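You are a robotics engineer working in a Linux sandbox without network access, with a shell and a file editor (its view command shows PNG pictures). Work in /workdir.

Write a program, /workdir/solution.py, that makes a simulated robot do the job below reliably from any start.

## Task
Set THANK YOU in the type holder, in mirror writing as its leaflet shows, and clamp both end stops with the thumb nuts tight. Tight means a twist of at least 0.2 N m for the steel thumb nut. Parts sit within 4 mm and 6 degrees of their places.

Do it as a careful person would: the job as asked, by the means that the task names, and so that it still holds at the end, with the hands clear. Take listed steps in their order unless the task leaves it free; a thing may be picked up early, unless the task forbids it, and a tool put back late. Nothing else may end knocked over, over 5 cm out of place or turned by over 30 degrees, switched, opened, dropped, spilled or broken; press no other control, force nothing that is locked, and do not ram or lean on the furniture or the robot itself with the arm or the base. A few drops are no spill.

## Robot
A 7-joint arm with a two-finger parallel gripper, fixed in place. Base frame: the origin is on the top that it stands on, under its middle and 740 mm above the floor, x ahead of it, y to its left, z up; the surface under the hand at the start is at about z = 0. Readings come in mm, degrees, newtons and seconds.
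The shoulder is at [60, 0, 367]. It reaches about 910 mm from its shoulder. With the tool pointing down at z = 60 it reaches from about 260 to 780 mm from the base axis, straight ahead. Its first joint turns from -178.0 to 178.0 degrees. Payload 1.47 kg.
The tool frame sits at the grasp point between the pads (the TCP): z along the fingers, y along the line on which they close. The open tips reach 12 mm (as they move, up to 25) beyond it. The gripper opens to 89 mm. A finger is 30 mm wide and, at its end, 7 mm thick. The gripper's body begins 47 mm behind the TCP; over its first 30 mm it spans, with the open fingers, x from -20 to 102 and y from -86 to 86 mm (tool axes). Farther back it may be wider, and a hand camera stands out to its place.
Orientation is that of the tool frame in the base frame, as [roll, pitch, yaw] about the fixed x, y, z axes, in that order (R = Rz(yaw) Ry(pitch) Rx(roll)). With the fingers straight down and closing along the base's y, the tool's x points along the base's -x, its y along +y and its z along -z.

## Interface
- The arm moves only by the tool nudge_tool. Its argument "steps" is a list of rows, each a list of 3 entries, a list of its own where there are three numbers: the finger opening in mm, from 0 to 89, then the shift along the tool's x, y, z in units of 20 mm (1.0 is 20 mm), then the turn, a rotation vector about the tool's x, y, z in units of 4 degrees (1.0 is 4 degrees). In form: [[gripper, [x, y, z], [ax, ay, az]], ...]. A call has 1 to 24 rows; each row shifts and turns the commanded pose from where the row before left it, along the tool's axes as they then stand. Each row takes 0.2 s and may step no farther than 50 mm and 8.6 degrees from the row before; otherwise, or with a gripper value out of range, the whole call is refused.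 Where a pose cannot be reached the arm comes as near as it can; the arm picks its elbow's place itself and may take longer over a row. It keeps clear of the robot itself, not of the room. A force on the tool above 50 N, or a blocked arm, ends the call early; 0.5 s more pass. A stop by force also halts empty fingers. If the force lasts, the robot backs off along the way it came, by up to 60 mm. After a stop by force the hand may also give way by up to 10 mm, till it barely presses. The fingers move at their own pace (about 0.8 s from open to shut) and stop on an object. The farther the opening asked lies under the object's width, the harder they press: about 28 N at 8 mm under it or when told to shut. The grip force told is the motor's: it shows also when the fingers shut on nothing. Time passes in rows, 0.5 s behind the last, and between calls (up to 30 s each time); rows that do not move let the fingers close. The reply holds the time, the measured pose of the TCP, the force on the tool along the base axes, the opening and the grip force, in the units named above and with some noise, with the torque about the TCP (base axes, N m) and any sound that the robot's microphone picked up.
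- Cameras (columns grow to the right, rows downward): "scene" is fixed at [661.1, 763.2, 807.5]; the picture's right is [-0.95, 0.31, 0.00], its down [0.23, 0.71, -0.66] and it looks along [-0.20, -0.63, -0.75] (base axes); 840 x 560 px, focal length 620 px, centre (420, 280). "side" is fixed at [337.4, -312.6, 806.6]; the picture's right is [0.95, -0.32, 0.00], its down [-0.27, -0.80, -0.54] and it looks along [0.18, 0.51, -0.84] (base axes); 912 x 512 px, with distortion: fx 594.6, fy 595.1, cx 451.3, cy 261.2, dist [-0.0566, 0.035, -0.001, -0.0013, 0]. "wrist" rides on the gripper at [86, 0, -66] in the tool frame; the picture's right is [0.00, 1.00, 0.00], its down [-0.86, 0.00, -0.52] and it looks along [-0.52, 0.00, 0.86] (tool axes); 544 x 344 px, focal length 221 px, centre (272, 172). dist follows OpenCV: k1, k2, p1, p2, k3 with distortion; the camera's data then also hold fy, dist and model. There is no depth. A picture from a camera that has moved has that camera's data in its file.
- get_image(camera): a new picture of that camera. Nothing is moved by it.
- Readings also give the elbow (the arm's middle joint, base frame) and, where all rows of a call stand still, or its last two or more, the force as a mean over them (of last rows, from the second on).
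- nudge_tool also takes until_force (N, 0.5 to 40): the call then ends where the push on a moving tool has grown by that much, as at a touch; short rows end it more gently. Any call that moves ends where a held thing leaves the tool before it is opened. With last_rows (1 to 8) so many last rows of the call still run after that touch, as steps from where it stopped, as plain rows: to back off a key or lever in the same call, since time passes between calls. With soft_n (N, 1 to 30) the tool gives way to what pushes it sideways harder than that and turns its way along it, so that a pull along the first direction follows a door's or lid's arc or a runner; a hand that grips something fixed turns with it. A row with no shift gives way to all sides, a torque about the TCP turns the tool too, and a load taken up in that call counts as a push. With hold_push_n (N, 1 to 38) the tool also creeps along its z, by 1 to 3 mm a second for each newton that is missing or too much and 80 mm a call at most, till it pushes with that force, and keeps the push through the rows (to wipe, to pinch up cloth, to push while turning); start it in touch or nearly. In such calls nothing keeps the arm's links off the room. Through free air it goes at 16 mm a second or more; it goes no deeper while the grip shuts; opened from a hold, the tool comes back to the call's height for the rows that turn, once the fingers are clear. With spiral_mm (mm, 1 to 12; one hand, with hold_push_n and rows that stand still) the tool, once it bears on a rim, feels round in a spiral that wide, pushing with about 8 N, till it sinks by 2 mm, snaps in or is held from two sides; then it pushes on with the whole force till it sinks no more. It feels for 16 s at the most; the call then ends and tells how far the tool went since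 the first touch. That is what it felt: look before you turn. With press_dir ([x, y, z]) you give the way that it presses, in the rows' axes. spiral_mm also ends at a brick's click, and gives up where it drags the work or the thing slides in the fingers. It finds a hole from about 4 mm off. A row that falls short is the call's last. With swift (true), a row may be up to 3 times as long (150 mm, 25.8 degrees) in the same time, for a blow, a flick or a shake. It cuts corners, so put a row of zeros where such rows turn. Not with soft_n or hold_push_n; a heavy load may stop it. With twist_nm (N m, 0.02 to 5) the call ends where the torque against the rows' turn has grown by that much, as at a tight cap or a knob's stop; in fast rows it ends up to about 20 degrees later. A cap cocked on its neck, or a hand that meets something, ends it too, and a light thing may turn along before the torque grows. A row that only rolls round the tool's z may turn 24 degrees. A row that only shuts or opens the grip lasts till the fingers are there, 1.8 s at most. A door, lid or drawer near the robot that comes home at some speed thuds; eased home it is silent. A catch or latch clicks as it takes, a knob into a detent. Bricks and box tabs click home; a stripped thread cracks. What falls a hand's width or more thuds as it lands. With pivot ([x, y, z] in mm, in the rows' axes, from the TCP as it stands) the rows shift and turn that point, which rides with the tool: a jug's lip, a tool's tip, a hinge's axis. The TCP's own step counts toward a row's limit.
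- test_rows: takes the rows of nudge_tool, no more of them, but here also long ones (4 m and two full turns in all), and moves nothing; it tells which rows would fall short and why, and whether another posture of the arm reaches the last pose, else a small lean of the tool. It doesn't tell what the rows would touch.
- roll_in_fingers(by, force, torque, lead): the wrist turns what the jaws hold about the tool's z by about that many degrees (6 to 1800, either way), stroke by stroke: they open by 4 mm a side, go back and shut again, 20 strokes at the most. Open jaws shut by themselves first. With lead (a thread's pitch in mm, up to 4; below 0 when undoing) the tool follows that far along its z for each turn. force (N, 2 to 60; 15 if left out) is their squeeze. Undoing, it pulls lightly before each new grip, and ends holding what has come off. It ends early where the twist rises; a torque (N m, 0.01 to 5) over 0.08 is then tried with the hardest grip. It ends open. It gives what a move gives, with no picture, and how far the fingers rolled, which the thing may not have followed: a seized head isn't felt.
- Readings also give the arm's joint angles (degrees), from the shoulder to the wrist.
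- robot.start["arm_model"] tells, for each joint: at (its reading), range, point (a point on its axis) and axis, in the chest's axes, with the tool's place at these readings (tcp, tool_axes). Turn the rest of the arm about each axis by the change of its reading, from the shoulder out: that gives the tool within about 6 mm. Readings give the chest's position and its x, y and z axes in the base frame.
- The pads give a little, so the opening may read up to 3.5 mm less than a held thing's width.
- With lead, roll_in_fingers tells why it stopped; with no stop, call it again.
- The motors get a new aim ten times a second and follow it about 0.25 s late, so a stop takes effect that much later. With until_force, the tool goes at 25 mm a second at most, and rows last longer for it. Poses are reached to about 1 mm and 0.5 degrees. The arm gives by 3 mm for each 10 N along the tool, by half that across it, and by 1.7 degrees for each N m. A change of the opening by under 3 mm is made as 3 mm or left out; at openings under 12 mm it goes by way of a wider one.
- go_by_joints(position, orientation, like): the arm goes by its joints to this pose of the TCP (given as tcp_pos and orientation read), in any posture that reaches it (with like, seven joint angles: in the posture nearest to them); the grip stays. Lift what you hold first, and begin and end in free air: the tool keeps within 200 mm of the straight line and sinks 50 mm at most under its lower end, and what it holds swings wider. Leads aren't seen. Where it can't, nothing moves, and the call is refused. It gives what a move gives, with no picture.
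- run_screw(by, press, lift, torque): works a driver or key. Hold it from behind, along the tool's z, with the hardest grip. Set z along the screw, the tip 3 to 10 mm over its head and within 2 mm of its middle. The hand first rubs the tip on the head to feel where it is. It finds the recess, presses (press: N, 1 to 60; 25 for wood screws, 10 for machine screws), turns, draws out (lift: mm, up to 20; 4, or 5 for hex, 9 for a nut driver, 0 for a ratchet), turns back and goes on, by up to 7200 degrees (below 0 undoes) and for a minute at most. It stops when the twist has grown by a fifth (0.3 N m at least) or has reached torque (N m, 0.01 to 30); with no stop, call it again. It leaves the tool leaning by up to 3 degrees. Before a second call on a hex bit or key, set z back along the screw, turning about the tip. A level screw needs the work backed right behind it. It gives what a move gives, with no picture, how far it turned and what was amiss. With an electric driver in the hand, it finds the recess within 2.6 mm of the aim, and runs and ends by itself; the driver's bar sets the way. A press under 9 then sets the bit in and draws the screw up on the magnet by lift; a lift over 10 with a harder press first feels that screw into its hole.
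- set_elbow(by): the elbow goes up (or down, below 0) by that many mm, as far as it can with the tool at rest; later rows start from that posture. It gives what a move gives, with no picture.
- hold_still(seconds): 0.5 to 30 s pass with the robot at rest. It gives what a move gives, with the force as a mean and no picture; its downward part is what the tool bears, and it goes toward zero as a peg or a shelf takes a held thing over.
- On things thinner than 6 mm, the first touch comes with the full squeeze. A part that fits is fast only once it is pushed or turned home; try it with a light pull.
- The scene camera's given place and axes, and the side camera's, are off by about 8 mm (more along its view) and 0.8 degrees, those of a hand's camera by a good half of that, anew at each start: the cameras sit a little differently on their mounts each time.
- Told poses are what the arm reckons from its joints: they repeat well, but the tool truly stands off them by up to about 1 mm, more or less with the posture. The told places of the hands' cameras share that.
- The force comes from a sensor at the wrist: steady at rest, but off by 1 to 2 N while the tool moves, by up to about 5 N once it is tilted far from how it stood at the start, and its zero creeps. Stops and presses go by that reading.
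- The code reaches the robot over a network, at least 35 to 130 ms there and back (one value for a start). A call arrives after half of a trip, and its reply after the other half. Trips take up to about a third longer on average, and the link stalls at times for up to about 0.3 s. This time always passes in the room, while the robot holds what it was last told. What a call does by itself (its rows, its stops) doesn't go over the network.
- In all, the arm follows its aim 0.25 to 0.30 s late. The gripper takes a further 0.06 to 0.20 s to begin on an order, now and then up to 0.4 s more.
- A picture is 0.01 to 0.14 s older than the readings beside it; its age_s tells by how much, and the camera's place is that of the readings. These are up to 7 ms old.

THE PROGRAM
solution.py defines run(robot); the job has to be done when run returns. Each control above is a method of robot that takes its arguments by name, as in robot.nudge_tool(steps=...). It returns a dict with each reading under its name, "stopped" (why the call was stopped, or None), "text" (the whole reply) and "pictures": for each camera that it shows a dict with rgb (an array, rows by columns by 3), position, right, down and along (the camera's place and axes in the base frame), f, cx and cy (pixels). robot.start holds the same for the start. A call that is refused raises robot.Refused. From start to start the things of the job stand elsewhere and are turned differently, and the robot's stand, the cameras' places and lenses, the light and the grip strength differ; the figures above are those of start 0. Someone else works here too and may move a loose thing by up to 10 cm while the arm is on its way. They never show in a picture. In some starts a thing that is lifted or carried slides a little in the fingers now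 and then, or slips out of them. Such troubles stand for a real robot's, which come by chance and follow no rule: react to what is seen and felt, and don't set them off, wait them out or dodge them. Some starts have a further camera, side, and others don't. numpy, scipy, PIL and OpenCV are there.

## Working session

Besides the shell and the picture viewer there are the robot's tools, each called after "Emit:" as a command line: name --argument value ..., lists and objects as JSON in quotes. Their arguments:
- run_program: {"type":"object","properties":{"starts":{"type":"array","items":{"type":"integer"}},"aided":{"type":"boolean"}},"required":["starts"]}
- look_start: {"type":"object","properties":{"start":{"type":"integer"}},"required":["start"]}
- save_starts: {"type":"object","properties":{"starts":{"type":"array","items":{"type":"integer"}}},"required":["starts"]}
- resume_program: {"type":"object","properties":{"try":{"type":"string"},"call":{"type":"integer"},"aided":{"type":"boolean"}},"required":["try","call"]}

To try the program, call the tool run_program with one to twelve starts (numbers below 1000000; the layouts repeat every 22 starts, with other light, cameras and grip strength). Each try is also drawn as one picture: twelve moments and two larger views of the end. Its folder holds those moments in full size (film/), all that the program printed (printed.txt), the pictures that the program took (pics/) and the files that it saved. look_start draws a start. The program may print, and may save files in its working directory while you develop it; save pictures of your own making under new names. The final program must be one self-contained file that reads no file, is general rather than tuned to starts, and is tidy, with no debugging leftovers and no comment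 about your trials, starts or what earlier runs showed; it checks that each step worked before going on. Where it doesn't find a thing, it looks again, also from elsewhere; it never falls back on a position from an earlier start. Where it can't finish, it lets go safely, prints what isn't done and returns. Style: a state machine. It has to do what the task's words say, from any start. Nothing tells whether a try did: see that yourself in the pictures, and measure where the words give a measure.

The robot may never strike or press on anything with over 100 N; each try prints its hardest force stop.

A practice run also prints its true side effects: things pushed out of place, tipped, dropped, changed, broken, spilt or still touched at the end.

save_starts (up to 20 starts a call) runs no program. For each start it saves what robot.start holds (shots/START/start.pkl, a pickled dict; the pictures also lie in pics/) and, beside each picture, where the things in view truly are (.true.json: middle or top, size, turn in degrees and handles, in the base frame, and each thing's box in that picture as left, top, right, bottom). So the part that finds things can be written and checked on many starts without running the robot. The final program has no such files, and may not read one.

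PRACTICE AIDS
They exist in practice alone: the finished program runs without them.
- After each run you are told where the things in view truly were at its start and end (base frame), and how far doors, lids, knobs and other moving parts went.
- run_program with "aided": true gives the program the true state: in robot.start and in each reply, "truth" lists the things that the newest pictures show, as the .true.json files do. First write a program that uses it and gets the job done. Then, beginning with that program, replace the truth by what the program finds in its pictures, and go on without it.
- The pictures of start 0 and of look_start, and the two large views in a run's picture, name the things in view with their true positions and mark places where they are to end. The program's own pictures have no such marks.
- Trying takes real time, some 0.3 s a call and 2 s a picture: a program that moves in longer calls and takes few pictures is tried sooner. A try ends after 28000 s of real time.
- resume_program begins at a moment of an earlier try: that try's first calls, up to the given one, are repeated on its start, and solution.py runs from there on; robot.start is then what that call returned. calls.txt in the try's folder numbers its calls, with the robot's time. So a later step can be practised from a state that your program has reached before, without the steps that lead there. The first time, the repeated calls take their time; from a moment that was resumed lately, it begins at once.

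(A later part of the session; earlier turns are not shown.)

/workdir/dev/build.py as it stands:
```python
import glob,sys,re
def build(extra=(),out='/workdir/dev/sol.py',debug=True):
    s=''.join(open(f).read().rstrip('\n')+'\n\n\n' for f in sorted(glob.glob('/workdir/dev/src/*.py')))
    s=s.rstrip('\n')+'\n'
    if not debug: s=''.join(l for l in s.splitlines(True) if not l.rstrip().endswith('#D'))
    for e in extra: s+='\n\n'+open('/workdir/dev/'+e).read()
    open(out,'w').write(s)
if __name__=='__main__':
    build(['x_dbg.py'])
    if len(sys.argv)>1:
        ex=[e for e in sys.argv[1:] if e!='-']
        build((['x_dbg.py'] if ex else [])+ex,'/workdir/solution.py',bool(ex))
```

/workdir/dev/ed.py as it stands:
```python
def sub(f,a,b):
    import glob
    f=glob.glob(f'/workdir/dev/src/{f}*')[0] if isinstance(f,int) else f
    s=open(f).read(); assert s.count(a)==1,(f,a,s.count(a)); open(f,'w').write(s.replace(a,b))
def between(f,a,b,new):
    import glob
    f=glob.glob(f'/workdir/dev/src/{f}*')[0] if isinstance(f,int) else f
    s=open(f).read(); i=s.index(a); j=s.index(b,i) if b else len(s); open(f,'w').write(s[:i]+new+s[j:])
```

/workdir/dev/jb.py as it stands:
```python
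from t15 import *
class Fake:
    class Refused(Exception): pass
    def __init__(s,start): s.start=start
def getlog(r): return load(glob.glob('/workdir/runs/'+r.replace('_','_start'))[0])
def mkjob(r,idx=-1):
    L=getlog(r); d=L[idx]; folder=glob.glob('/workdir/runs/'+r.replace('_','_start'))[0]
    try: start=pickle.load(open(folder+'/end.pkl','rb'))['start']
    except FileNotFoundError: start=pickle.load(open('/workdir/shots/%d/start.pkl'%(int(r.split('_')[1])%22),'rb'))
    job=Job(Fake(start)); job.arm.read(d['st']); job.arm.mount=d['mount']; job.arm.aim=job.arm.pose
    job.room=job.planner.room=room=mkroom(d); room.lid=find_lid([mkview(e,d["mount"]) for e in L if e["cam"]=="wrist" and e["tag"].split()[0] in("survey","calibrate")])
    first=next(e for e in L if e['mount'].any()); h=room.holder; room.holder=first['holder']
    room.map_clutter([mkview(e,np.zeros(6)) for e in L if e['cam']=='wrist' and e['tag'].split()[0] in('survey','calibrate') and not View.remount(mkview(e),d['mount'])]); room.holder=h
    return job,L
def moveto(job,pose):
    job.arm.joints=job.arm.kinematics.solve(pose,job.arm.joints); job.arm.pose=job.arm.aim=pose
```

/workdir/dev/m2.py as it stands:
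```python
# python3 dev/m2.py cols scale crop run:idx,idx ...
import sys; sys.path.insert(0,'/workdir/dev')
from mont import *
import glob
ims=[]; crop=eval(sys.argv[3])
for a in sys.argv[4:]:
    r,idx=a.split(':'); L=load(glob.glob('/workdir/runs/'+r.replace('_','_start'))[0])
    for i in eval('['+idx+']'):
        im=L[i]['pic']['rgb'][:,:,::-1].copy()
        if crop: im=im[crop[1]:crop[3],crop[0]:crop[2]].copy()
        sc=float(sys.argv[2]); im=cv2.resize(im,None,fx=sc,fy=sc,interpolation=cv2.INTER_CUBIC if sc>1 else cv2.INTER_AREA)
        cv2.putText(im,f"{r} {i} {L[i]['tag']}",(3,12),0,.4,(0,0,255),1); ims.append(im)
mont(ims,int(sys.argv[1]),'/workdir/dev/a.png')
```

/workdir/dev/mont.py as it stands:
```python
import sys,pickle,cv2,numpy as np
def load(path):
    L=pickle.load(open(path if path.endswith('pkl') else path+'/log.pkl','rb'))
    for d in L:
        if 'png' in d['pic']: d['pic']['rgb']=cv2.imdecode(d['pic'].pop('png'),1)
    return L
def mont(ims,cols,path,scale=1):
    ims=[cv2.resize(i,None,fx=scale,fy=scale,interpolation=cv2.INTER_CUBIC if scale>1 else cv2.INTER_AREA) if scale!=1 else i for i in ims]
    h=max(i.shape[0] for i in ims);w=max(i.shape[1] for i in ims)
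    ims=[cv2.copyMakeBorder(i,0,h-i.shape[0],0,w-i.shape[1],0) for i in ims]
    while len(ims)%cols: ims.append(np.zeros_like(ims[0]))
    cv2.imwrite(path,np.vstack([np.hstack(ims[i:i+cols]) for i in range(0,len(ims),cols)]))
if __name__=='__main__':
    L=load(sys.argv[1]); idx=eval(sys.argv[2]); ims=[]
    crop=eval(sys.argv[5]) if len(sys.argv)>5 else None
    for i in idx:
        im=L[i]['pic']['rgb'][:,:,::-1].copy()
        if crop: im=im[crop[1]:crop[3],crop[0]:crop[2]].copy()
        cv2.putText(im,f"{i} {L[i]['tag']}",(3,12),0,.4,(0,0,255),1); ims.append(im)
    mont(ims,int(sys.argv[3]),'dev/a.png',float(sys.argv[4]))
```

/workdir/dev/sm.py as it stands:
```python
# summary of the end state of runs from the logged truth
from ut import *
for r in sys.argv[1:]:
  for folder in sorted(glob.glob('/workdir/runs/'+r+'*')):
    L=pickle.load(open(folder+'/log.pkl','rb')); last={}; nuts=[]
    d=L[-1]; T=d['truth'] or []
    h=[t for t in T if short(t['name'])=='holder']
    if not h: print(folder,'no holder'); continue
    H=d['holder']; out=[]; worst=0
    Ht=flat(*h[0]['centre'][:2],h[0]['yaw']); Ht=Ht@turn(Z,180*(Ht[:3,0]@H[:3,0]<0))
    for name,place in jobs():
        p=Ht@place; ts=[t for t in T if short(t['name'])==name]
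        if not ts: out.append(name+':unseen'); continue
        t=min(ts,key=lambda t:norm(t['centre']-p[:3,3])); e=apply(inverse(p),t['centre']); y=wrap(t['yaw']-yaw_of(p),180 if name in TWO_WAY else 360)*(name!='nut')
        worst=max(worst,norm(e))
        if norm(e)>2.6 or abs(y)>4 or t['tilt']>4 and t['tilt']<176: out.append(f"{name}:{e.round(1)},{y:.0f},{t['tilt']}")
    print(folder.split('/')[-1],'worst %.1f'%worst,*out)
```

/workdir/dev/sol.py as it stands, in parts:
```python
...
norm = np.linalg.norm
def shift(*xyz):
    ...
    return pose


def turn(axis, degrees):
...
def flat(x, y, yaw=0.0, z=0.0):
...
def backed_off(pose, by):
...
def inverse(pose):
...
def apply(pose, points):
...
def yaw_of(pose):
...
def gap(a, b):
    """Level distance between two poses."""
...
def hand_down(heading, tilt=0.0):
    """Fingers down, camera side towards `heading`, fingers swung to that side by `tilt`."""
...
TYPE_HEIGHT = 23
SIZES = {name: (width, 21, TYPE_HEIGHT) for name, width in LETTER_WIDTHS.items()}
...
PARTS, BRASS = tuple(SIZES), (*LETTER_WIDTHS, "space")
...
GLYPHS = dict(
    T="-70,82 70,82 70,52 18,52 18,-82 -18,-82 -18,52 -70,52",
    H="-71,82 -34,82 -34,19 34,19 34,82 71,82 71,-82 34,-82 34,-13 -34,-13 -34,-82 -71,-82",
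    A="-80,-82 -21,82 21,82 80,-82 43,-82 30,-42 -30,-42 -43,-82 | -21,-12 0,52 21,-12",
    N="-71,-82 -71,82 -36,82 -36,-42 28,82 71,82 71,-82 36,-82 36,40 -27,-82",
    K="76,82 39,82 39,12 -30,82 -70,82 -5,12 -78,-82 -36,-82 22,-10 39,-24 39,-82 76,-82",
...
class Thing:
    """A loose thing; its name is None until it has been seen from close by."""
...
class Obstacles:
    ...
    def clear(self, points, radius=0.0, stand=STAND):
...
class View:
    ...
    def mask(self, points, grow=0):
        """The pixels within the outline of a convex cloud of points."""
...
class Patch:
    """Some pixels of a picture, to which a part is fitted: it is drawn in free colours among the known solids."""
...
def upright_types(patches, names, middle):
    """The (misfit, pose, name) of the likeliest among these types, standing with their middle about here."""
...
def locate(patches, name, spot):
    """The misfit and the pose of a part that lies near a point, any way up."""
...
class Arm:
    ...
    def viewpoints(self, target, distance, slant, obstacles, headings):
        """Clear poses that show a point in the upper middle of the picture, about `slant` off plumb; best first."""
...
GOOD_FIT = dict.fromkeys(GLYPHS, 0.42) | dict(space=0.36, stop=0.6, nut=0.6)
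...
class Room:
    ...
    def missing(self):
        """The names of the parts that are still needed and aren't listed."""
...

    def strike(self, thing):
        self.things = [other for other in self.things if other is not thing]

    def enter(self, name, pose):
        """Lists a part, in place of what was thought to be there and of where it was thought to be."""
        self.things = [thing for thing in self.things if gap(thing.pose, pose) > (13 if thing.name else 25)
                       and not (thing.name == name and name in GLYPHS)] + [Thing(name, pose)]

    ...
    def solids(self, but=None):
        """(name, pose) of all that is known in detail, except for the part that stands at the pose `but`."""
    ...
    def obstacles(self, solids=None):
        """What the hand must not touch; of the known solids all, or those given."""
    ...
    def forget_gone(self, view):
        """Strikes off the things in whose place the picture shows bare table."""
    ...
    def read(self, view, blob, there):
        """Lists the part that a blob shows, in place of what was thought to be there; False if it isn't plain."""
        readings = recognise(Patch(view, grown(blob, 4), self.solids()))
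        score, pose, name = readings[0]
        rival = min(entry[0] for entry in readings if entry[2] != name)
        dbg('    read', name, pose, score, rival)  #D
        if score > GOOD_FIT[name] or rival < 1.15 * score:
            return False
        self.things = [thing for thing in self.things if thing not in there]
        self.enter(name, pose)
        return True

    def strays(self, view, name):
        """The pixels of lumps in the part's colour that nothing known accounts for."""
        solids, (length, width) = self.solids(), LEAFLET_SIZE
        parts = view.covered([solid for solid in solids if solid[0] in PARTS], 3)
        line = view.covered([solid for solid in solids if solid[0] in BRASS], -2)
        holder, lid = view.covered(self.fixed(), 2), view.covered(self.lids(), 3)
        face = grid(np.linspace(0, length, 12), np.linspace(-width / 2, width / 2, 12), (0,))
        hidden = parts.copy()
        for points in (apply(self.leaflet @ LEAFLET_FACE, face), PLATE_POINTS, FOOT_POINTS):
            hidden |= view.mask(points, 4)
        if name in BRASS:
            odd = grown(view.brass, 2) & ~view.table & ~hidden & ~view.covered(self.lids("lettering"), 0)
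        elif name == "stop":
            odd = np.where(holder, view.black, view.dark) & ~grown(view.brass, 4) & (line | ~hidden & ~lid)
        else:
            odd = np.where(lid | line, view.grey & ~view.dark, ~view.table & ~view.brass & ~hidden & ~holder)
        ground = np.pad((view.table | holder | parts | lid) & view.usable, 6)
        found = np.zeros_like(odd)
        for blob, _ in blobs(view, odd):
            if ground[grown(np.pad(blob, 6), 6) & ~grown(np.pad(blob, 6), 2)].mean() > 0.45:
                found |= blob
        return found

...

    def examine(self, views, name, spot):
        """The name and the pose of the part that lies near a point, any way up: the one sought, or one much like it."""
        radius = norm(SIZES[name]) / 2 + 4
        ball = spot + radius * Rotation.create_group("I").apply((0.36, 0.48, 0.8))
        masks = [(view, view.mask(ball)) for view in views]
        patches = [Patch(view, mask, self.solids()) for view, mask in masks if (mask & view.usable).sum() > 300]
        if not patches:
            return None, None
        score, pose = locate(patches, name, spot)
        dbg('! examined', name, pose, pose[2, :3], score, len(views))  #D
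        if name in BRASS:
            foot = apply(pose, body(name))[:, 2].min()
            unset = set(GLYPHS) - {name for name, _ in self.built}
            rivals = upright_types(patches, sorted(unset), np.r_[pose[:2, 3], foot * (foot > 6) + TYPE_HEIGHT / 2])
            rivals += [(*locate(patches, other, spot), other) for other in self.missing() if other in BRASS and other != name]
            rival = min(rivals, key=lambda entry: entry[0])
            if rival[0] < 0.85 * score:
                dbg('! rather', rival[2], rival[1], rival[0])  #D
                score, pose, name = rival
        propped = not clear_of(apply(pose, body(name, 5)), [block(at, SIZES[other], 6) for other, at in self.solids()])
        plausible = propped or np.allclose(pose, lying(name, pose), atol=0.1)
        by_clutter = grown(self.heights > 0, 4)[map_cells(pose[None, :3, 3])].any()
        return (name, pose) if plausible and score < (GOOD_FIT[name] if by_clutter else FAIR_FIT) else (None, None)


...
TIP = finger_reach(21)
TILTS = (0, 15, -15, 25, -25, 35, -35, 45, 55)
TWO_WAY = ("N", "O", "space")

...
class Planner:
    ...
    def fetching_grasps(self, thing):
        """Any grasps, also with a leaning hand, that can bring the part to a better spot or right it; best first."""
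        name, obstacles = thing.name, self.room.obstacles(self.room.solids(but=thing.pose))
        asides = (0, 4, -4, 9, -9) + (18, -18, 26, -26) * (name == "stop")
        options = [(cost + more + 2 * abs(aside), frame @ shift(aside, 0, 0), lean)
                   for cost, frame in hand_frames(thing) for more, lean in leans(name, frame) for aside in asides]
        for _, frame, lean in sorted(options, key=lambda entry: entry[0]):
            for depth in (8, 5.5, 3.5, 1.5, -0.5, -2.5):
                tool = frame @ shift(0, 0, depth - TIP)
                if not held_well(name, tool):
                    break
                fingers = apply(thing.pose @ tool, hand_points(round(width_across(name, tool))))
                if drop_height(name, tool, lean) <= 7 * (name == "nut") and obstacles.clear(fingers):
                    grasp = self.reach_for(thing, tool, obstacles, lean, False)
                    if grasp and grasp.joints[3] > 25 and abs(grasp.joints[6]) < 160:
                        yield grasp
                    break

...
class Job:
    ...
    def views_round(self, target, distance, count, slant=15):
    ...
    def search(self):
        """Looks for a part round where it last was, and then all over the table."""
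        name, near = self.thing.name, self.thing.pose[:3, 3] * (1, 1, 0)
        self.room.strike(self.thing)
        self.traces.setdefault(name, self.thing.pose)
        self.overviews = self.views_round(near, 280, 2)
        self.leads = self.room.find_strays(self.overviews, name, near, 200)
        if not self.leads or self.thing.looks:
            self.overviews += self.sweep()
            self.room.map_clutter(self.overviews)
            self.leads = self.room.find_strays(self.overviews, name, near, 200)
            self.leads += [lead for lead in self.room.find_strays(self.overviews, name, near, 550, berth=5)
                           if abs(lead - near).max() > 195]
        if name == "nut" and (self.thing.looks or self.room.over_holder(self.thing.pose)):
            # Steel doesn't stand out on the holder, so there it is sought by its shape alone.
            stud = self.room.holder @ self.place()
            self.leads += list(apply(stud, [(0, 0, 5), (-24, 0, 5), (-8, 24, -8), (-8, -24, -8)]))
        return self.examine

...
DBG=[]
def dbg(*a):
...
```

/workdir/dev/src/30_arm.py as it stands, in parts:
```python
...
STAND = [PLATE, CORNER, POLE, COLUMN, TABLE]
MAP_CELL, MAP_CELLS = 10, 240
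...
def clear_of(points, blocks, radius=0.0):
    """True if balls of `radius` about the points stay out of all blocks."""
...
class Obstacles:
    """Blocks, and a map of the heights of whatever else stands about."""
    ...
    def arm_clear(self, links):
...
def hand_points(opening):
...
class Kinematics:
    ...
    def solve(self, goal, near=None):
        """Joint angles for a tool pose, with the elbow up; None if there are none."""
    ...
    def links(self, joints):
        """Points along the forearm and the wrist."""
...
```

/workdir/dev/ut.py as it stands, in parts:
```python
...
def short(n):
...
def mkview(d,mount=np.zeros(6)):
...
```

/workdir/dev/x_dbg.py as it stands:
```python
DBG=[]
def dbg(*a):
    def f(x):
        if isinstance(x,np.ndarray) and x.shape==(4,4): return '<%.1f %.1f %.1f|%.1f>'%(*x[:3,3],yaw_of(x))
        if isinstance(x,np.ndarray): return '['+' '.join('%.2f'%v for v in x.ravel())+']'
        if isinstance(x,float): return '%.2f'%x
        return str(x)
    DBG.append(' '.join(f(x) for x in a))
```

View /workdir/dev/a.png

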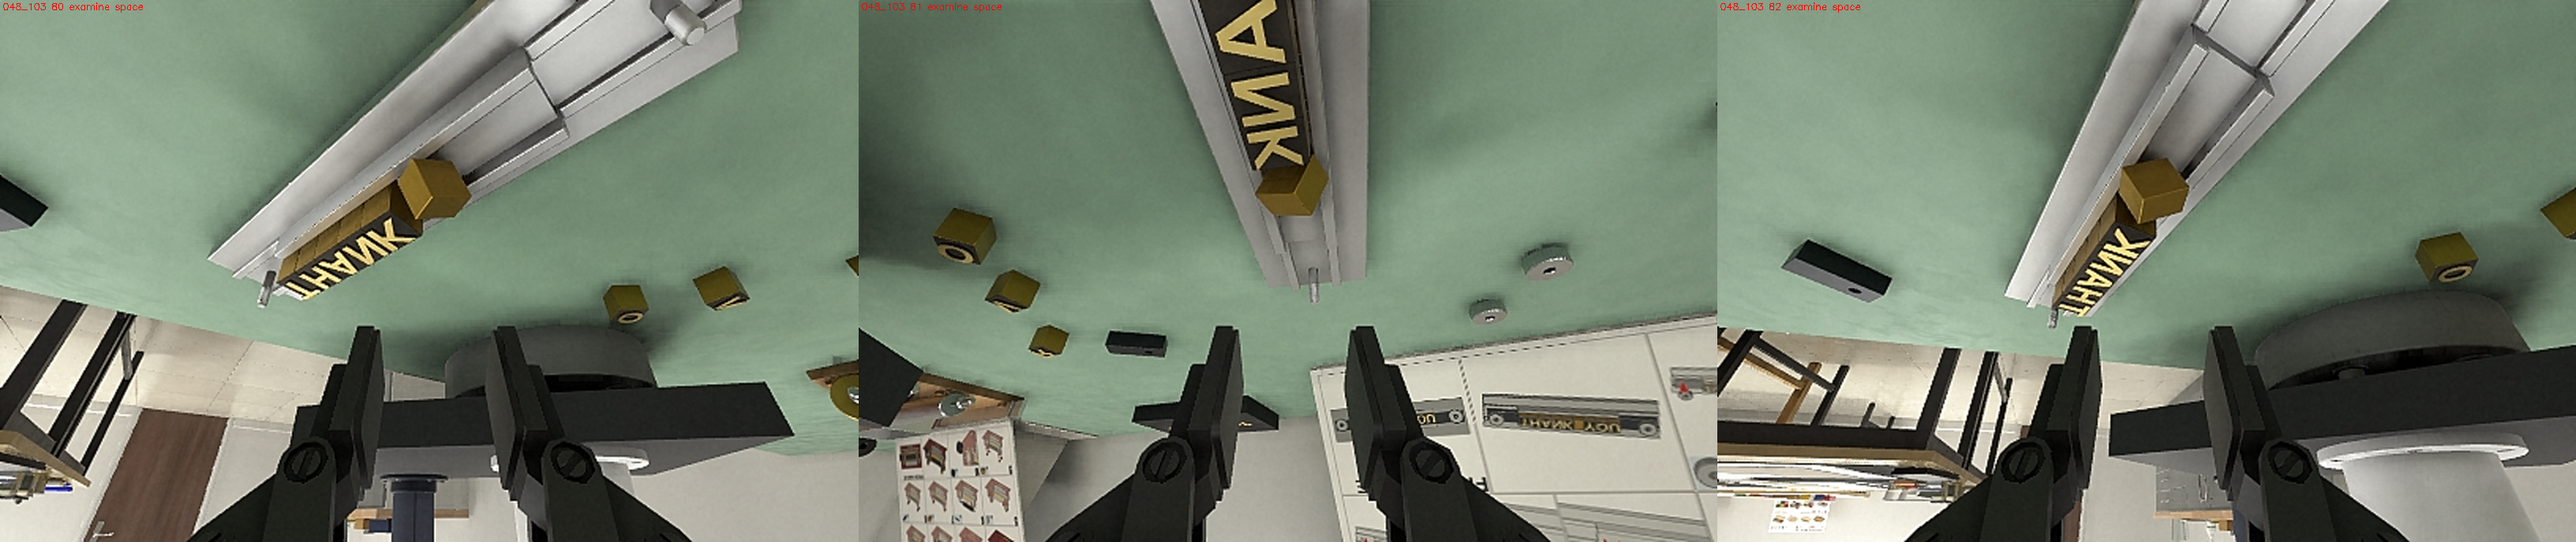

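```bash
cd /workdir/dev; python3 - <<'E'
from ed import *
sub(70,'''        for _, frame, lean in sorted(options, key=lambda entry: entry[0]):
            for depth in (8, 5.5, 3.5, 1.5, -0.5, -2.5):
''','''        for depths, (_, frame, lean) in itertools.product(GRIP_DEPTHS, sorted(options, key=lambda entry: entry[0])):
            for depth in depths:
''')
sub(70,'''TWO_WAY = ''','''GRIP_DEPTHS = (8, 5.5, 3.5, 1.5, -0.5, -2.5), (-4.5, -6)  # of the tips past a part's middle: good, and last resort
TWO_WAY = ''')
between(65,'    def examine(self, views','        if name in BRASS:\n            foot','''    def patches_round(self, views, name, spot):
        """The pieces of these pictures in which a part near this point would show."""
        ball = spot + (norm(SIZES[name]) / 2 + 4) * Rotation.create_group("I").apply((0.36, 0.48, 0.8))
        masks = [(view, view.mask(ball)) for view in views]
        return [Patch(view, mask, self.solids()) for view, mask in masks if (mask & view.usable).sum() > 300]

    def examine(self, views, name, spot):
        """The name and the pose of the part that lies near a point, any way up: the one sought, or one much like it."""
        for _ in range(2):
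            patches = self.patches_round(views, name, spot)
            if not patches:
                return None, None
            score, pose = locate(patches, name, spot)
            dbg('! examined', name, pose, pose[2, :3], score, len(views))  #D
            spot, off_centre = pose[:3, 3], norm(pose[:3, 3] - spot)
            if off_centre < 10:
                break
''')
sub(65,'''            unset = set(GLYPHS) - {name for name, _ in self.built}
            rivals = upright_types(patches, sorted(unset), np.r_[pose[:2, 3], foot * (foot > 6) + TYPE_HEIGHT / 2])
            rivals += [(*locate(patches, other, spot), other) for other in self.missing() if other in BRASS and other != name]
            rival = min(rivals, key=lambda entry: entry[0])
''','''            letters = sorted(set(GLYPHS) - self.elsewhere(pose))
            others = sorted(set(self.missing()).intersection(BRASS) - {name})
            rivals = upright_types(patches, letters, np.r_[spot[:2], foot * (foot > 6) + TYPE_HEIGHT / 2])
            rivals += [(*locate(patches, other, spot), other) for other in others]
            rival = min(rivals, key=lambda entry: entry[0], default=(np.inf,))
''')
sub(65,'''    def strike(self''','''    def elsewhere(self, pose):
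        """The names of the brass parts, each the only one of its kind, that are known to be well away from a pose."""
        away = [thing.name for thing in self.things if gap(thing.pose, pose) > 45]
        return set(BRASS).intersection(away + [name for name, _ in self.built])

    def strike(self''')
sub(65,'''        if score > GOOD_FIT[name] or rival < 1.15 * score:
''','''        if score > GOOD_FIT[name] or rival < 1.15 * score or name in self.elsewhere(pose):
''')
sub(65,'''and not (thing.name == name and name in GLYPHS)]''','''and not (thing.name == name and name in BRASS)]''')
E
grep -n "def upright_types" -A22 src/50_shapes.py; python3 build.py; cat > t54.py <<'E'
from jb import *
job,L=mkjob('048_103',80); pose=pickle.load(open('p103.pkl','rb')); job.room.enter('space',pose); th=job.room.things[-1]
t0=time.time()
for g in itertools.islice(job.planner.fetching_grasps(th),6): print((inverse(job.room.holder)@pose@g.tool)[:3].round(2).tolist(),g.opening,g.lean,round(time.time()-t0,1))
job,L=mkjob('048_101',117); views=[mkview(L[i],L[i]['mount']) for i in (117,118,119)]
import sol; sol.DBG.clear()
print(job.room.examine(views,'O',np.array([362.14,-10.69,25.])), sol.DBG)
E
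python3 t54.py
```

```text
151:def upright_types(patches, names, middle):
152-    """The (misfit, pose, name) of the likeliest among these types, standing with their middle about here."""
153-    guesses = [(name, flat(*middle[:2], yaw, middle[2])) for name in names for yaw in range(0, 360, 15)]
154-    likeliest = sorted(guesses, key=lambda guess: misfit(patches, *guess))[:8]
155-    return [(*settle(patches, name, pose), name) for name, pose in likeliest]
156-
157-
158-def recognise(patch):
159-    """The (misfit, pose, name) of each reading of a patch as an upright part, best first."""
160-    view, middle = patch.view, patch.pixels.mean(0)
161-    readings = upright_types([patch], GLYPHS, view.point_at(middle, TYPE_HEIGHT / 2))
162-    for name, yaws in (("nut", (0,)), ("stop", range(0, 180, 12)), ("space", range(0, 180, 15))):
163-        height = SIZES[name][2]
164-        guesses = [flat(*view.point_at(middle, height * share)[:2], yaw, height / 2)
165-                   for share in (0.5, 0.75, 1) for yaw in yaws]
166-        readings.append((*settle([patch], name, min(guesses, key=lambda pose: misfit([patch], name, pose))), name))
167-        if name == "stop":
168-            readings.append((*settle([patch], name, spun(readings[-1][1], 180)), name))
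169-    return sorted(readings, key=lambda entry: entry[0])
170-
171-
172-def likeness(view, name, pose):
173-    """How well the picture shows the top of a part within 3 mm of this pose, 1 at best."""
[[-0.99, -0.1, 0.05, -30.48], [-0.11, 0.87, -0.47, 13.46], [-0.0, -0.48, -0.88, 60.72]] 39.85010693946777 6.3775456095521355 1.0
[[0.99, 0.1, 0.05, -30.48], [0.11, -0.87, -0.47, 13.46], [0.0, 0.48, -0.88, 60.72]] 39.85010693946777 -6.3775456095521355 1.0
[[-0.99, -0.1, 0.05, -35.44], [-0.11, 0.87, -0.47, 12.9], [-0.0, -0.48, -0.88, 60.72]] 39.85010693946777 6.3775456095521355 1.0
[[0.99, 0.1, 0.05, -35.44], [0.11, -0.87, -0.47, 12.9], [0.0, 0.48, -0.88, 60.72]] 39.85010693946777 -6.3775456095521355 1.0
[[-0.97, 0.1, 0.2, -27.37], [-0.01, 0.87, -0.49, 14.38], [-0.23, -0.48, -0.85, 60.69]] 41.71793784224544 -2.711743531740478 1.2
[[0.97, -0.1, 0.2, -27.37], [0.01, -0.87, -0.49, 14.38], [0.23, 0.48, -0.85, 60.69]] 41.71793784224544 2.711743531740478 1.2
('O', array([[  0.14,   0.99,   0.  , 345.8 ],
       [  0.99,  -0.14,   0.  ,  -3.5 ],
       [  0.  ,   0.  ,  -1.  ,  11.5 ],
       [  0.  ,   0.  ,   0.  ,   1.  ]])) ['! examined O <347.1 -3.3 10.5|-98.5> [0.00 1.00 -0.00] 0.49 3', '! examined O <345.8 -3.5 11.5|81.8> [0.00 0.00 -1.00] 0.39 3']
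```

```bash
cd /workdir/dev; python3 - <<'E'
from ed import *
sub(80,'''        self.overviews = self.views_round(near, 280, 2)
''','''        self.overviews = self.views_round(near, 280, 2)
        for view in self.overviews:
            self.room.forget_gone(view)
''')
E
python3 build.py; cat > t55.py <<'E'
from jb import *
job,L=mkjob('048_104',104); lf=job.room.leaflet; print(lf[:3,3],yaw_of(lf), apply(inverse(lf),(556,166,10)))
print([i for i,d in enumerate(L) if i>90 and any(short(t['name'])=='space' for t in d['truth'])], [(i,L[i]['tag']) for i in range(94,106)])
for yaw in (-140,-110,-90,-170):
    th=Thing('space',flat(556,166,yaw,10.5)@turn(X,90)); t0=time.time()
    print(yaw,[((th.pose@g.tool)[:3,2].round(2).tolist(),g.lean) for g in itertools.islice(job.planner.fetching_grasps(th),2)],round(time.time()-t0,1))
print([ (p[:3,3].round().tolist(),p[:3,2].round(2).tolist()) for p,j in job.arm.viewpoints(np.array([550,165,10.]),140,40,job.room.obstacles(),range(0,360,30))])
E
python3 t55.py; python3 m2.py 2 2 None 048_104:104,98
```

```text
[460.12 360.     0.  ] 0.0 [  95.88 -194.     10.  ]
[91, 92, 93, 94, 95, 96, 97, 98, 99, 100, 101, 102, 103, 104, 105, 106, 107, 108, 109, 110, 111, 112, 113, 114, 115, 116, 117, 118, 119, 120, 121, 122, 123, 124, 125, 126, 127, 128, 129, 130, 131, 132, 133, 134, 135, 136, 137, 138, 139, 140, 141, 142, 143, 144, 145, 146, 147, 148, 149, 150, 151, 152, 153, 154, 155, 156, 157, 158, 159, 160, 161, 162, 163, 164, 165, 166, 167, 168, 169, 170, 171, 172, 173, 174, 175, 176, 177, 178, 179, 180, 181, 182, 183, 184, 185, 186, 187, 188, 189, 190, 191, 192, 193, 194, 195, 196, 197, 198, 199, 200, 201, 202, 203, 204, 205, 206, 207, 208, 209, 210, 211, 212, 213, 214, 215, 216, 217, 218, 219, 220, 221, 222, 223, 224, 225, 226, 227, 228,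 229, 230, 231, 232, 233, 234, 235, 236, 237, 238, 239, 240, 241, 242, 243, 244, 245, 246, 247, 248, 249, 250, 251, 252, 253, 254, 255, 256, 257, 258] [(94, 'approach K'), (95, 'examine K'), (96, 'examine K'), (97, 'examine K'), (98, 'approach K'), (99, 'take K'), (100, 'carry K'), (101, 'check K'), (102, 'approach space'), (103, 'take space'), (104, 'search space'), (105, 'search space')]
-140 [] 1.0
-110 [] 1.0
-90 [] 1.0
-170 [] 1.0
[]
```

View /workdir/dev/a.png

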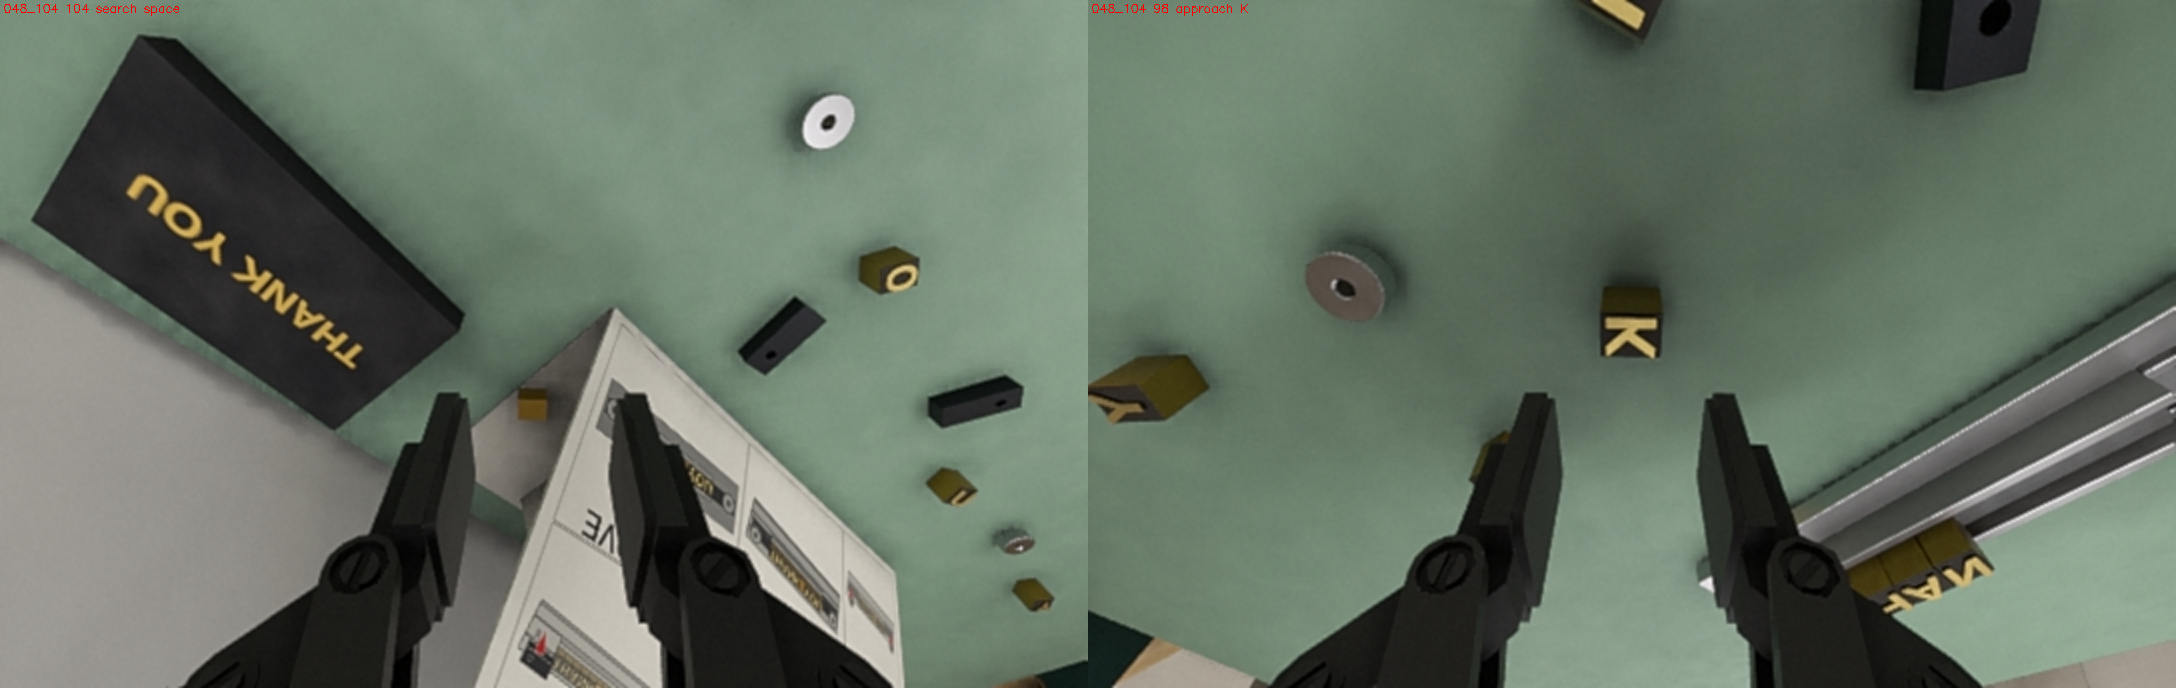

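```bash
cd /workdir/dev; cat > t56.py <<'E'
from jb import *
job,L=mkjob('048_104',104); room=job.room; lf=room.leaflet
H=room.heights; ax=(np.arange(MAP_CELLS)-MAP_CELLS//2)*MAP_CELL
ix=(ax>=400)&(ax<=700); iy=(ax>=-150)&(ax<=200)
print('x',ax[ix][::2]); 
for y,row in zip(ax[iy][::2],H[np.ix_(ix,iy)].T[::2]): print(y,row[::2].astype(int))
print('lid',room.lid[:3,3],yaw_of(room.lid))
th=Thing('space',flat(556,166,-140,10.5)@turn(X,90))
for label,ob in (('all',room.obstacles()),('noheights',Obstacles(room.obstacles().blocks,H*0))):
    room.obstacles=lambda s=None,ob=ob: ob
    print(label,[((th.pose@g.tool)[:3,2].round(2).tolist(),g.lean) for g in itertools.islice(job.planner.fetching_grasps(th),3)])
    print([ (p[:3,3].round().tolist(),p[:3,2].round(2).tolist()) for p,j in job.arm.viewpoints(np.array([550,165,10.]),140,40,ob,range(0,360,30))])
E
python3 t56.py
```

```text
x [400 420 440 460 480 500 520 540 560 580 600 620 640 660 680 700]
-150 [0 0 0 0 0 0 0 0 0 0 0 0 0 0 0 0]
-130 [0 0 0 0 0 0 0 0 0 0 0 0 0 0 0 0]
-110 [0 0 0 0 0 0 0 0 0 0 0 0 0 0 0 0]
-90 [0 0 0 0 0 0 0 0 0 0 0 0 0 0 0 0]
-70 [0 0 0 0 0 0 0 0 0 0 0 0 0 0 0 0]
-50 [0 0 0 0 0 0 0 0 0 0 0 0 0 0 0 0]
-30 [0 0 0 0 0 0 0 0 0 0 0 0 0 0 0 0]
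-10 [0 0 0 0 0 0 0 0 0 0 0 0 0 0 0 0]
10 [0 0 0 0 0 0 0 0 0 0 0 0 0 0 0 0]
30 [0 0 0 0 0 0 0 0 0 0 0 0 0 0 0 0]
50 [0 0 0 0 0 0 0 0 0 0 0 0 0 0 0 0]
70 [0 0 0 0 0 0 0 0 0 0 0 0 0 0 0 0]
90 [0 0 0 0 0 0 0 0 0 0 0 0 0 0 0 0]
110 [  0   0   0   0   0   0   0   0   0   0   0   0   0   0   0 280]
130 [  0   0   0   0   0   0   0   0   0   0   0   0   0   0   0 280]
150 [  0   0   0   0   0   0   0   0   0   0   0   0   0   0   0 280]
170 [  0   0   0   0   0   0   0   0   0   0   0   0   0   0   0 280]
190 [  0   0   0   0   0   0   0   0   0   0   0   0   0   0   0 280]
lid [593.14 -20.5   12.5 ] 84.43
all []
[]
noheights []
[]
```

```bash
cd /workdir/dev; cat > t56.py <<'E'
from jb import *
job,L=mkjob('048_104',104); room=job.room; lf=room.leaflet; ob=room.obstacles(); arm=job.arm
def why(pose,w,r=0):
    P=apply(pose,hand_points(w)); bad=[i for i,b in enumerate(STAND+ob.blocks) if not clear_of(P,[b],r)]
    j=arm.kinematics.solve(pose)
    return bad,None if j is None else (j.round().astype(int).tolist(),ob.arm_clear(arm.kinematics.links(j)))
target=np.array([550,165,10.])
for heading,tilt in ((90,55),(90,35),(60,55),(-90,-24),(-90,-12),(-60,-24),(-120,-24)):
    axes=hand_down(heading,tilt); ray=apply(axes@turn(Y,-18),Z)
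    for dist in (140,175,210):
        pose=shift(target-dist*ray-apply(axes,arm.CAMERA))@axes; print('view',heading,tilt,dist,pose[:3,3].round(),why(pose,37,8))
for heading in (60,75,90,105,120):
  for tilt in (45,55,65,-35,-45,-55):
    pose=shift(556,166,10.5)@hand_down(heading+180*(tilt<0),tilt)@shift(0,0,-TIP-2)
    print('grasp',heading,tilt,why(pose,30),why(backed_off(pose,50),30)[0])
print(len(STAND),[n for n,_ in room.solids()])
E
python3 t56.py
```

```text
view 90 55 140 [550.  85.  14.] ([4, 30], ([-14, 53, 5, 105, 64, 58, -154], True))
view 90 55 175 [550.  64.  41.] ([30], ([-16, 49, 5, 107, 61, 60, -152], True))
view 90 55 210 [550.  43.  69.] ([], ([-19, 45, 4, 108, 58, 63, -150], True))
view 90 35 140 [550.  91.  40.] ([5, 30], ([-5, 40, 5, 115, 56, 40, -140], True))
view 90 35 175 [550.  81.  74.] ([], ([-6, 35, 4, 117, 53, 42, -137], True))
view 90 35 210 [550.  71. 107.] ([], ([-7, 30, 4, 119, 50, 46, -134], True))
view 60 55 140 [510.  96.  14.] ([4, 5, 30], None)
view 60 55 175 [500.  78.  41.] ([30], None)
view 60 55 210 [489.  60.  69.] ([], None)
view -90 -24 140 [550. 177.  89.] ([5], ([10, 32, 4, 119, 44, 31, 65], True))
view -90 -24 175 [550. 153. 115.] ([5], ([8, 28, 3, 121, 42, 34, 66], True))
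view -90 -24 210 [550. 130. 141.] ([5], ([5, 23, 3, 122, 39, 38, 66], True))
view -90 -12 140 [550. 193.  85.] ([5], ([17, 33, 2, 118, 22, 27, 89], False))
view -90 -12 175 [550. 175. 115.] ([5], ([15, 28, 2, 120, 21, 31, 89], True))
view -90 -12 210 [550. 158. 145.] ([5], ([13, 23, 1, 121, 20, 35, 89], True))
view -60 -24 140 [544. 175.  89.] ([5], ([10, 36, 2, 109, 30, 46, 49], True))
view -60 -24 175 [556. 155. 115.] ([5, 6], ([8, 34, 2, 108, 28, 51, 49], False))
view -60 -24 210 [568. 135. 141.] ([5, 6], ([5, 32, 2, 105, 26, 55, 50], False))
view -120 -24 140 [556. 175.  89.] ([5], ([12, 30, 8, 125, 59, 14, 82], True))
view -120 -24 175 [544. 155. 115.] ([5], ([11, 24, 6, 129, 57, 17, 83], True))
view -120 -24 210 [532. 135. 141.] ([5], ([10, 17, 4, 134, 54, 20, 84], True))
grasp 60 45 ([5], ([-1, 40, 10, 123, 109, 31, -160], True)) [5]
grasp 60 55 ([4, 5], None) [5]
grasp 60 65 ([4, 5, 30], None) [5]
grasp 60 -35 ([5], ([3, 39, 11, 121, 99, 19, 35], True)) [5]
grasp 60 -45 ([4, 5], ([-1, 40, 10, 123, 109, 31, 20], True)) [5]
grasp 60 -55 ([4, 5], ([-6, 44, 9, 124, 112, 44, 12], True)) [5]
grasp 75 45 ([5], ([-3, 43, 8, 118, 85, 37, -151], True)) [5]
grasp 75 55 ([4, 5], ([-7, 47, 7, 117, 89, 48, -159], True)) []
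grasp 75 65 ([4, 5, 30], ([-12, 52, 7, 114, 89, 59, -165], True)) []
grasp 75 -35 ([5, 30], ([2, 40, 8, 119, 77, 27, 41], True)) [5]
grasp 75 -45 ([4, 5, 30], ([-3, 43, 8, 118, 85, 37, 29], True)) [5]
grasp 75 -55 ([4, 5, 30], ([-7, 47, 7, 117, 89, 48, 21], True)) [30]
grasp 90 45 ([5], ([-3, 46, 6, 111, 66, 46, -146], True)) [5]
grasp 90 55 ([4, 5], ([-8, 51, 6, 107, 69, 55, -152], True)) []
grasp 90 65 ([4, 30], ([-12, 57, 6, 102, 71, 65, -157], True)) [30]
grasp 90 -35 ([5, 30], ([2, 43, 6, 113, 60, 36, 43], True)) [5]
grasp 90 -45 ([4, 5, 30], ([-3, 46, 6, 111, 66, 46, 34], True)) []
grasp 90 -55 ([4, 30], ([-8, 51, 6, 107, 69, 55, 28], True)) [30]
grasp 105 45 ([5], ([-2, 51, 4, 101, 51, 55, -145], False)) [5, 6]
grasp 105 55 ([4, 5, 6], ([-6, 57, 4, 94, 54, 65, -149], False)) [6]
grasp 105 65 ([4, 6, 30], ([-10, 64, 5, 87, 56, 75, -151], False)) [6, 30]
grasp 105 -35 ([5, 30], ([2, 46, 4, 106, 47, 46, 42], True)) []
grasp 105 -45 ([4, 30], ([-2, 51, 4, 101, 51, 55, 35], False)) [6]
grasp 105 -55 ([4, 6, 30], ([-6, 57, 4, 94, 54, 65, 31], False)) [6, 30]
grasp 120 45 ([5, 6], ([-1, 57, 3, 88, 40, 66, -145], False)) [5, 6]
grasp 120 55 ([4, 5, 6], ([-4, 64, 3, 79, 42, 77, -147], False)) [6]
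grasp 120 65 ([4, 6, 30], ([-7, 74, 4, 67, 45, 89, -147], False)) [6, 30]
grasp 120 -35 ([5, 6, 30], ([3, 50, 3, 96, 36, 55, 38], False)) [6]
grasp 120 -45 ([4, 6, 30], ([-1, 57, 3, 88, 40, 66, 35], False)) [6]
grasp 120 -55 ([4, 6, 30], ([-4, 64, 3, 79, 42, 77, 33], False)) [6, 30]
5 ['base', 'floor', 'wall', 'rail', 'stud', 'wall', 'rail', 'stud', 'T', 'H', 'A', 'N', 'K', 'E', 'Y', 'U', 'nut', 'stop', 'stop', 'O', 'nut', 'V', 'R', 'lid']
```

```bash
cd /workdir/dev; python3 build.py x_tap.py x_drop.py
```

```text
(no output)
```

Emit:
run_program --starts '[103,101]' --aided true

```text
start 103: the program ran to its end; ended at 119 s after 108 calls; force stops 0; side effects: none; picture: runs/049_start103/film.png
truly, at the start (base frame, mm): type holder middle [306.0, 88.0, 19.0], turned -60.0 degrees; letter t type middle [519.0, 109.0, 12.0], turned -89.0 degrees; letter h type middle [363.0, -241.0, 12.0], turned -145.0 degrees; letter a type middle [472.0, 208.0, 12.0], turned -116.0 degrees; letter n type middle [204.0, -155.0, 12.0], turned 149.0 degrees; letter k type middle [456.0, 75.0, 12.0], turned -123.0 degrees; brass space middle [101.0, -231.0, 10.0], turned 81.0 degrees; letter y type middle [492.0, 149.0, 12.0], turned -101.0 degrees; letter o type middle [161.0, -52.0, 12.0], turned -8.0 degrees; letter u type middle [734.0, 191.0, 12.0], turned -177.0 degrees; black end stop middle [343.0, 299.0, 8.0], turned -180.0 degrees; black end stop middle [254.0, -193.0, 8.0], turned 9.0 degrees; steel thumb nut middle [505.0, 41.0, 7.0], turned -90.0 degrees; steel thumb nut middle [521.0, -24.0, 7.0], turned -161.0 degrees; type leaflet middle [662.0, -139.0, 133.0], turned -137.0 degrees; letter r type middle [177.0, -205.0, 12.0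], turned -135.0 degrees
truly, at the end (base frame, mm): type holder middle [306.0, 88.0, 19.0], turned -60.0 degrees; letter t type middle [361.0, 200.0, 8.0], turned -158.0 degrees; letter h type middle [363.0, -241.0, 12.0], turned -145.0 degrees; letter a type middle [472.0, 208.0, 12.0], turned -116.0 degrees; letter n type middle [204.0, -155.0, 12.0], turned 149.0 degrees; letter k type middle [456.0, 75.0, 12.0], turned -123.0 degrees; brass space middle [101.0, -231.0, 10.0], turned 81.0 degrees; letter y type middle [492.0, 149.0, 12.0], turned -101.0 degrees; letter o type middle [161.0, -52.0, 12.0], turned -8.0 degrees; letter u type middle [734.0, 191.0, 12.0], turned -177.0 degrees; black end stop middle [343.0, 299.0, 8.0], turned -180.0 degrees; black end stop middle [254.0, -193.0, 8.0], turned 9.0 degrees; steel thumb nut middle [505.0, 41.0, 7.0], turned -90.0 degrees; steel thumb nut middle [521.0, -24.0, 7.0], turned -161.0 degrees; letter e type middle [590.0, 209.0, 12.0], turned -132.0 degrees; letter v type middle [170.0, -113.0, 12.0], turned -135.0 degrees
Not done: T, H, A, N, K, space, Y, O, U, stop, stop, nut, nut; there is no free spot for the T.
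DROP T 0.72 [345.20 149.70 94.60]; 0 T slipped out of fingers; GIVE UP there is no free spot for

start 101: the program ran to its end; ended at 1603 s after 1040 calls; force stops 0; side effects: none; picture: runs/049_start101/film.png
truly, at the start (base frame, mm): type holder middle [176.0, 327.0, 19.0], turned -169.0 degrees; letter t type middle [313.0, 595.0, 12.0], turned 11.0 degrees; letter h type middle [339.0, 240.0, 12.0], turned -94.0 degrees; letter a type middle [410.0, 501.0, 12.0], turned -53.0 degrees; letter n type middle [311.0, -15.0, 12.0], turned -28.0 degrees; letter k type middle [222.0, 481.0, 12.0], turned -18.0 degrees; brass space middle [380.0, 182.0, 10.0], turned 128.0 degrees; letter y type middle [430.0, 597.0, 12.0], turned 45.0 degrees; letter o type middle [259.0, 17.0, 12.0], turned 168.0 degrees; letter u type middle [207.0, 656.0, 12.0], turned 119.0 degrees; black end stop middle [148.0, 471.0, 8.0], turned 23.0 degrees; black end stop middle [271.0, 172.0, 8.0], turned -21.0 degrees; steel thumb nut middle [285.0, 707.0, 7.0], turned -165.0 degrees; steel thumb nut middle [412.0, 133.0, 7.0], turned 58.0 degrees; letter e type middle [270.0, 565.0, 12.0], turned -87.0 degrees
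truly, at the end (base frame, mm): type holder middle [176.0, 326.0, 19.0], turned -169.0 degrees; letter t type middle [243.0, 339.0, 32.0], turned 11.0 degrees; letter h type middle [227.0, 336.0, 32.0], turned 11.0 degrees; letter a type middle [210.0, 332.0, 32.0], turned 11.0 degrees; letter n type middle [193.0, 329.0, 32.0], turned -169.0 degrees; letter k type middle [175.0, 326.0, 32.0], turned 11.0 degrees; brass space middle [159.0, 323.0, 30.0], turned 11.0 degrees; letter y type middle [144.0, 320.0, 32.0], turned 11.0 degrees; letter o type middle [127.0, 317.0, 32.0], turned -169.0 degrees; letter u type middle [109.0, 314.0, 32.0], turned 11.0 degrees; black end stop middle [277.0, 346.0, 19.0], turned 11.0 degrees; black end stop middle [75.0, 307.0, 19.0], turned -169.0 degrees; steel thumb nut middle [64.0, 305.0, 33.0], turned 165.0 degrees; steel thumb nut middle [289.0, 348.0, 33.0], turned 97.0 degrees; letter e type middle [270.0, 565.0, 12.0], turned -87.0 degrees; letter v type middle [200.0, 40.0, 12.0], turned -90.0 degrees
THANK YOU is set and both end stops are clamped.
 U 0.14 [195.10 620.50 86.20]; 8 U slipped out of fingers; DROP stop 0.94 [279.80 168.10 112.20]; 10 stop slipped out of fingers; DROP nut 0.65 [348.90 279.50 81.90]; 11 nut slipped out of fingers; DROP nut 0.22 [161.20 553.00 78.70]; 12 nut slipped out of fingers; 12 fingers shut on nothing in plac
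```

```bash
cd /workdir; python3 dev/sm.py 049; for s in 103 101; do grep -E "^!|END" runs/049_start$s/dbg.txt | grep -v -E "felt|slipped" | cut -c1-110 | head -70; done
```

```text
049_start101 worst 1.4
049_start103 worst 426.5 T:[   2.7 -102.8  -23.5],83,90 H:[-364.5  115.1  -19.5],95,0 A:[ -13.  -203.8  -19.5],124,0 N:[-176.1  209.8  -19.5],29,0 K:[ -85.8 -123.4  -19.5],117,0 space:[-157.1  337.   -19.5],-39,0 Y:[  -7.8 -191.6  -19.5],139,0 O:[  1.4 195.6 -19.5],52,0 U:[ -57.5 -422.2  -19.5],63,0 stop:[  61.5 -137.5  -11.5],60,0 stop:[ 114.7 -185.5  -11.5],69,0 nut:[-254.9 -148.8  -26.5],0,0 nut:[ 25.5 148.8 -26.5],-0,0
! DROP T 0.72 [345.20 149.70 94.60]
! examined T <360.2 200.3 8.0|90.8> [1.00 0.00 -0.00] 0.18 3
! 0 the T lies awkwardly
! GIVE UP there is no free spot for the T
END clock 119.30 calls 108 pics 27 cpu 18.75
! DROP H 0.45 [288.10 293.10 115.50]
! examined H <439.7 259.2 11.5|163.4> [-0.00 -0.00 1.00] 0.28 3
! DROP N 0.74 [269.30 250.70 89.00]
! examined N <217.9 197.1 10.5|127.9> [-0.00 1.00 -0.00] 0.25 3
! 3 the N lies awkwardly
! examined N <400.0 299.4 11.5|127.2> [0.00 0.00 1.00] 0.27 3
! DROP K 0.68 [184.50 378.30 91.80]
! examined K <188.4 397.3 10.5|-177.1> [0.00 1.00 -0.00] 0.26 3
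! 4 the K lies awkwardly
! examined K <250.5 499.7 11.5|-117.6> [-0.00 -0.00 1.00] 0.29 3
! DROP space 0.62 [374.50 190.90 102.10]
! examined space <316.9 250.2 9.5|32.3> [-0.00 -0.00 1.00] 0.16 3
! 7 the O lies awkwardly
! examined O <350.9 25.2 11.5|-71.5> [-0.00 -0.00 1.00] 0.28 3
! DROP O 1 [351.70 18.30 115.20]
! examined O <377.4 138.7 9.0|11.8> [-1.00 -0.00 -0.00] 0.18 3
! 7 the O lies awkwardly
! examined O <399.2 401.3 11.5|141.2> [-0.00 -0.00 1.00] 0.29 3
! DROP U 0.14 [195.10 620.50 86.20]
! examined U <144.3 656.0 10.5|95.3> [0.00 -1.00 0.00] 0.20 3
! 8 the U lies awkwardly
! examined U <125.1 600.4 11.5|65.0> [-0.00 -0.00 1.00] 0.35 3
! DROP stop 0.94 [279.80 168.10 112.20]
! examined stop <253.4 126.9 7.5|29.5> [-0.00 -0.00 1.00] 0.34 3
! DROP nut 0.65 [348.90 279.50 81.90]
! examined nut <394.0 380.2 6.5|168.4> [0.00 -0.00 -1.00] 0.44 3
! 11 the nut lies awkwardly
! examined nut <399.8 377.3 13.0|-72.5> [1.00 0.00 -0.00] 0.60 3
! 11 the nut lies awkwardly
! examined nut <374.0 376.2 6.5|0.0> [0.00 0.00 1.00] 0.30 3
! 12 the nut lies awkwardly
! examined nut <198.9 599.8 6.5|-36.3> [-0.00 -0.00 1.00] 0.48 3
! DROP nut 0.22 [161.20 553.00 78.70]
! examined nut <201.8 557.5 6.5|155.6> [-0.00 0.00 -1.00] 0.42 3
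! 12 the nut lies awkwardly
! examined nut <201.9 551.6 13.0|0.0> [-1.00 0.00 0.00] 0.71 3
! 12 the nut lies awkwardly
! examined nut <177.2 551.1 6.5|0.0> [0.00 0.00 -1.00] 0.50 3
! 12 the fingers shut on nothing in place of the nut
! examined nut <175.1 570.5 6.5|0.0> [0.00 0.00 -1.00] 0.52 3
! 12 the nut lies awkwardly
! examined nut <163.0 526.3 13.0|0.0> [-1.00 0.00 0.00] 0.68 3
! 12 the nut lies awkwardly
! examined nut <149.9 528.9 6.5|-59.2> [-0.00 0.00 -1.00] 0.51 3
! 12 the nut lies awkwardly
! examined nut <125.0 528.5 13.0|0.0> [-1.00 0.00 0.00] 0.70 3
! 12 the nut lies awkwardly
! examined nut <100.5 526.3 6.5|-106.4> [-0.00 0.00 1.00] 0.35 3
END clock 1602.60 calls 1040 pics 217 cpu 174.73
```

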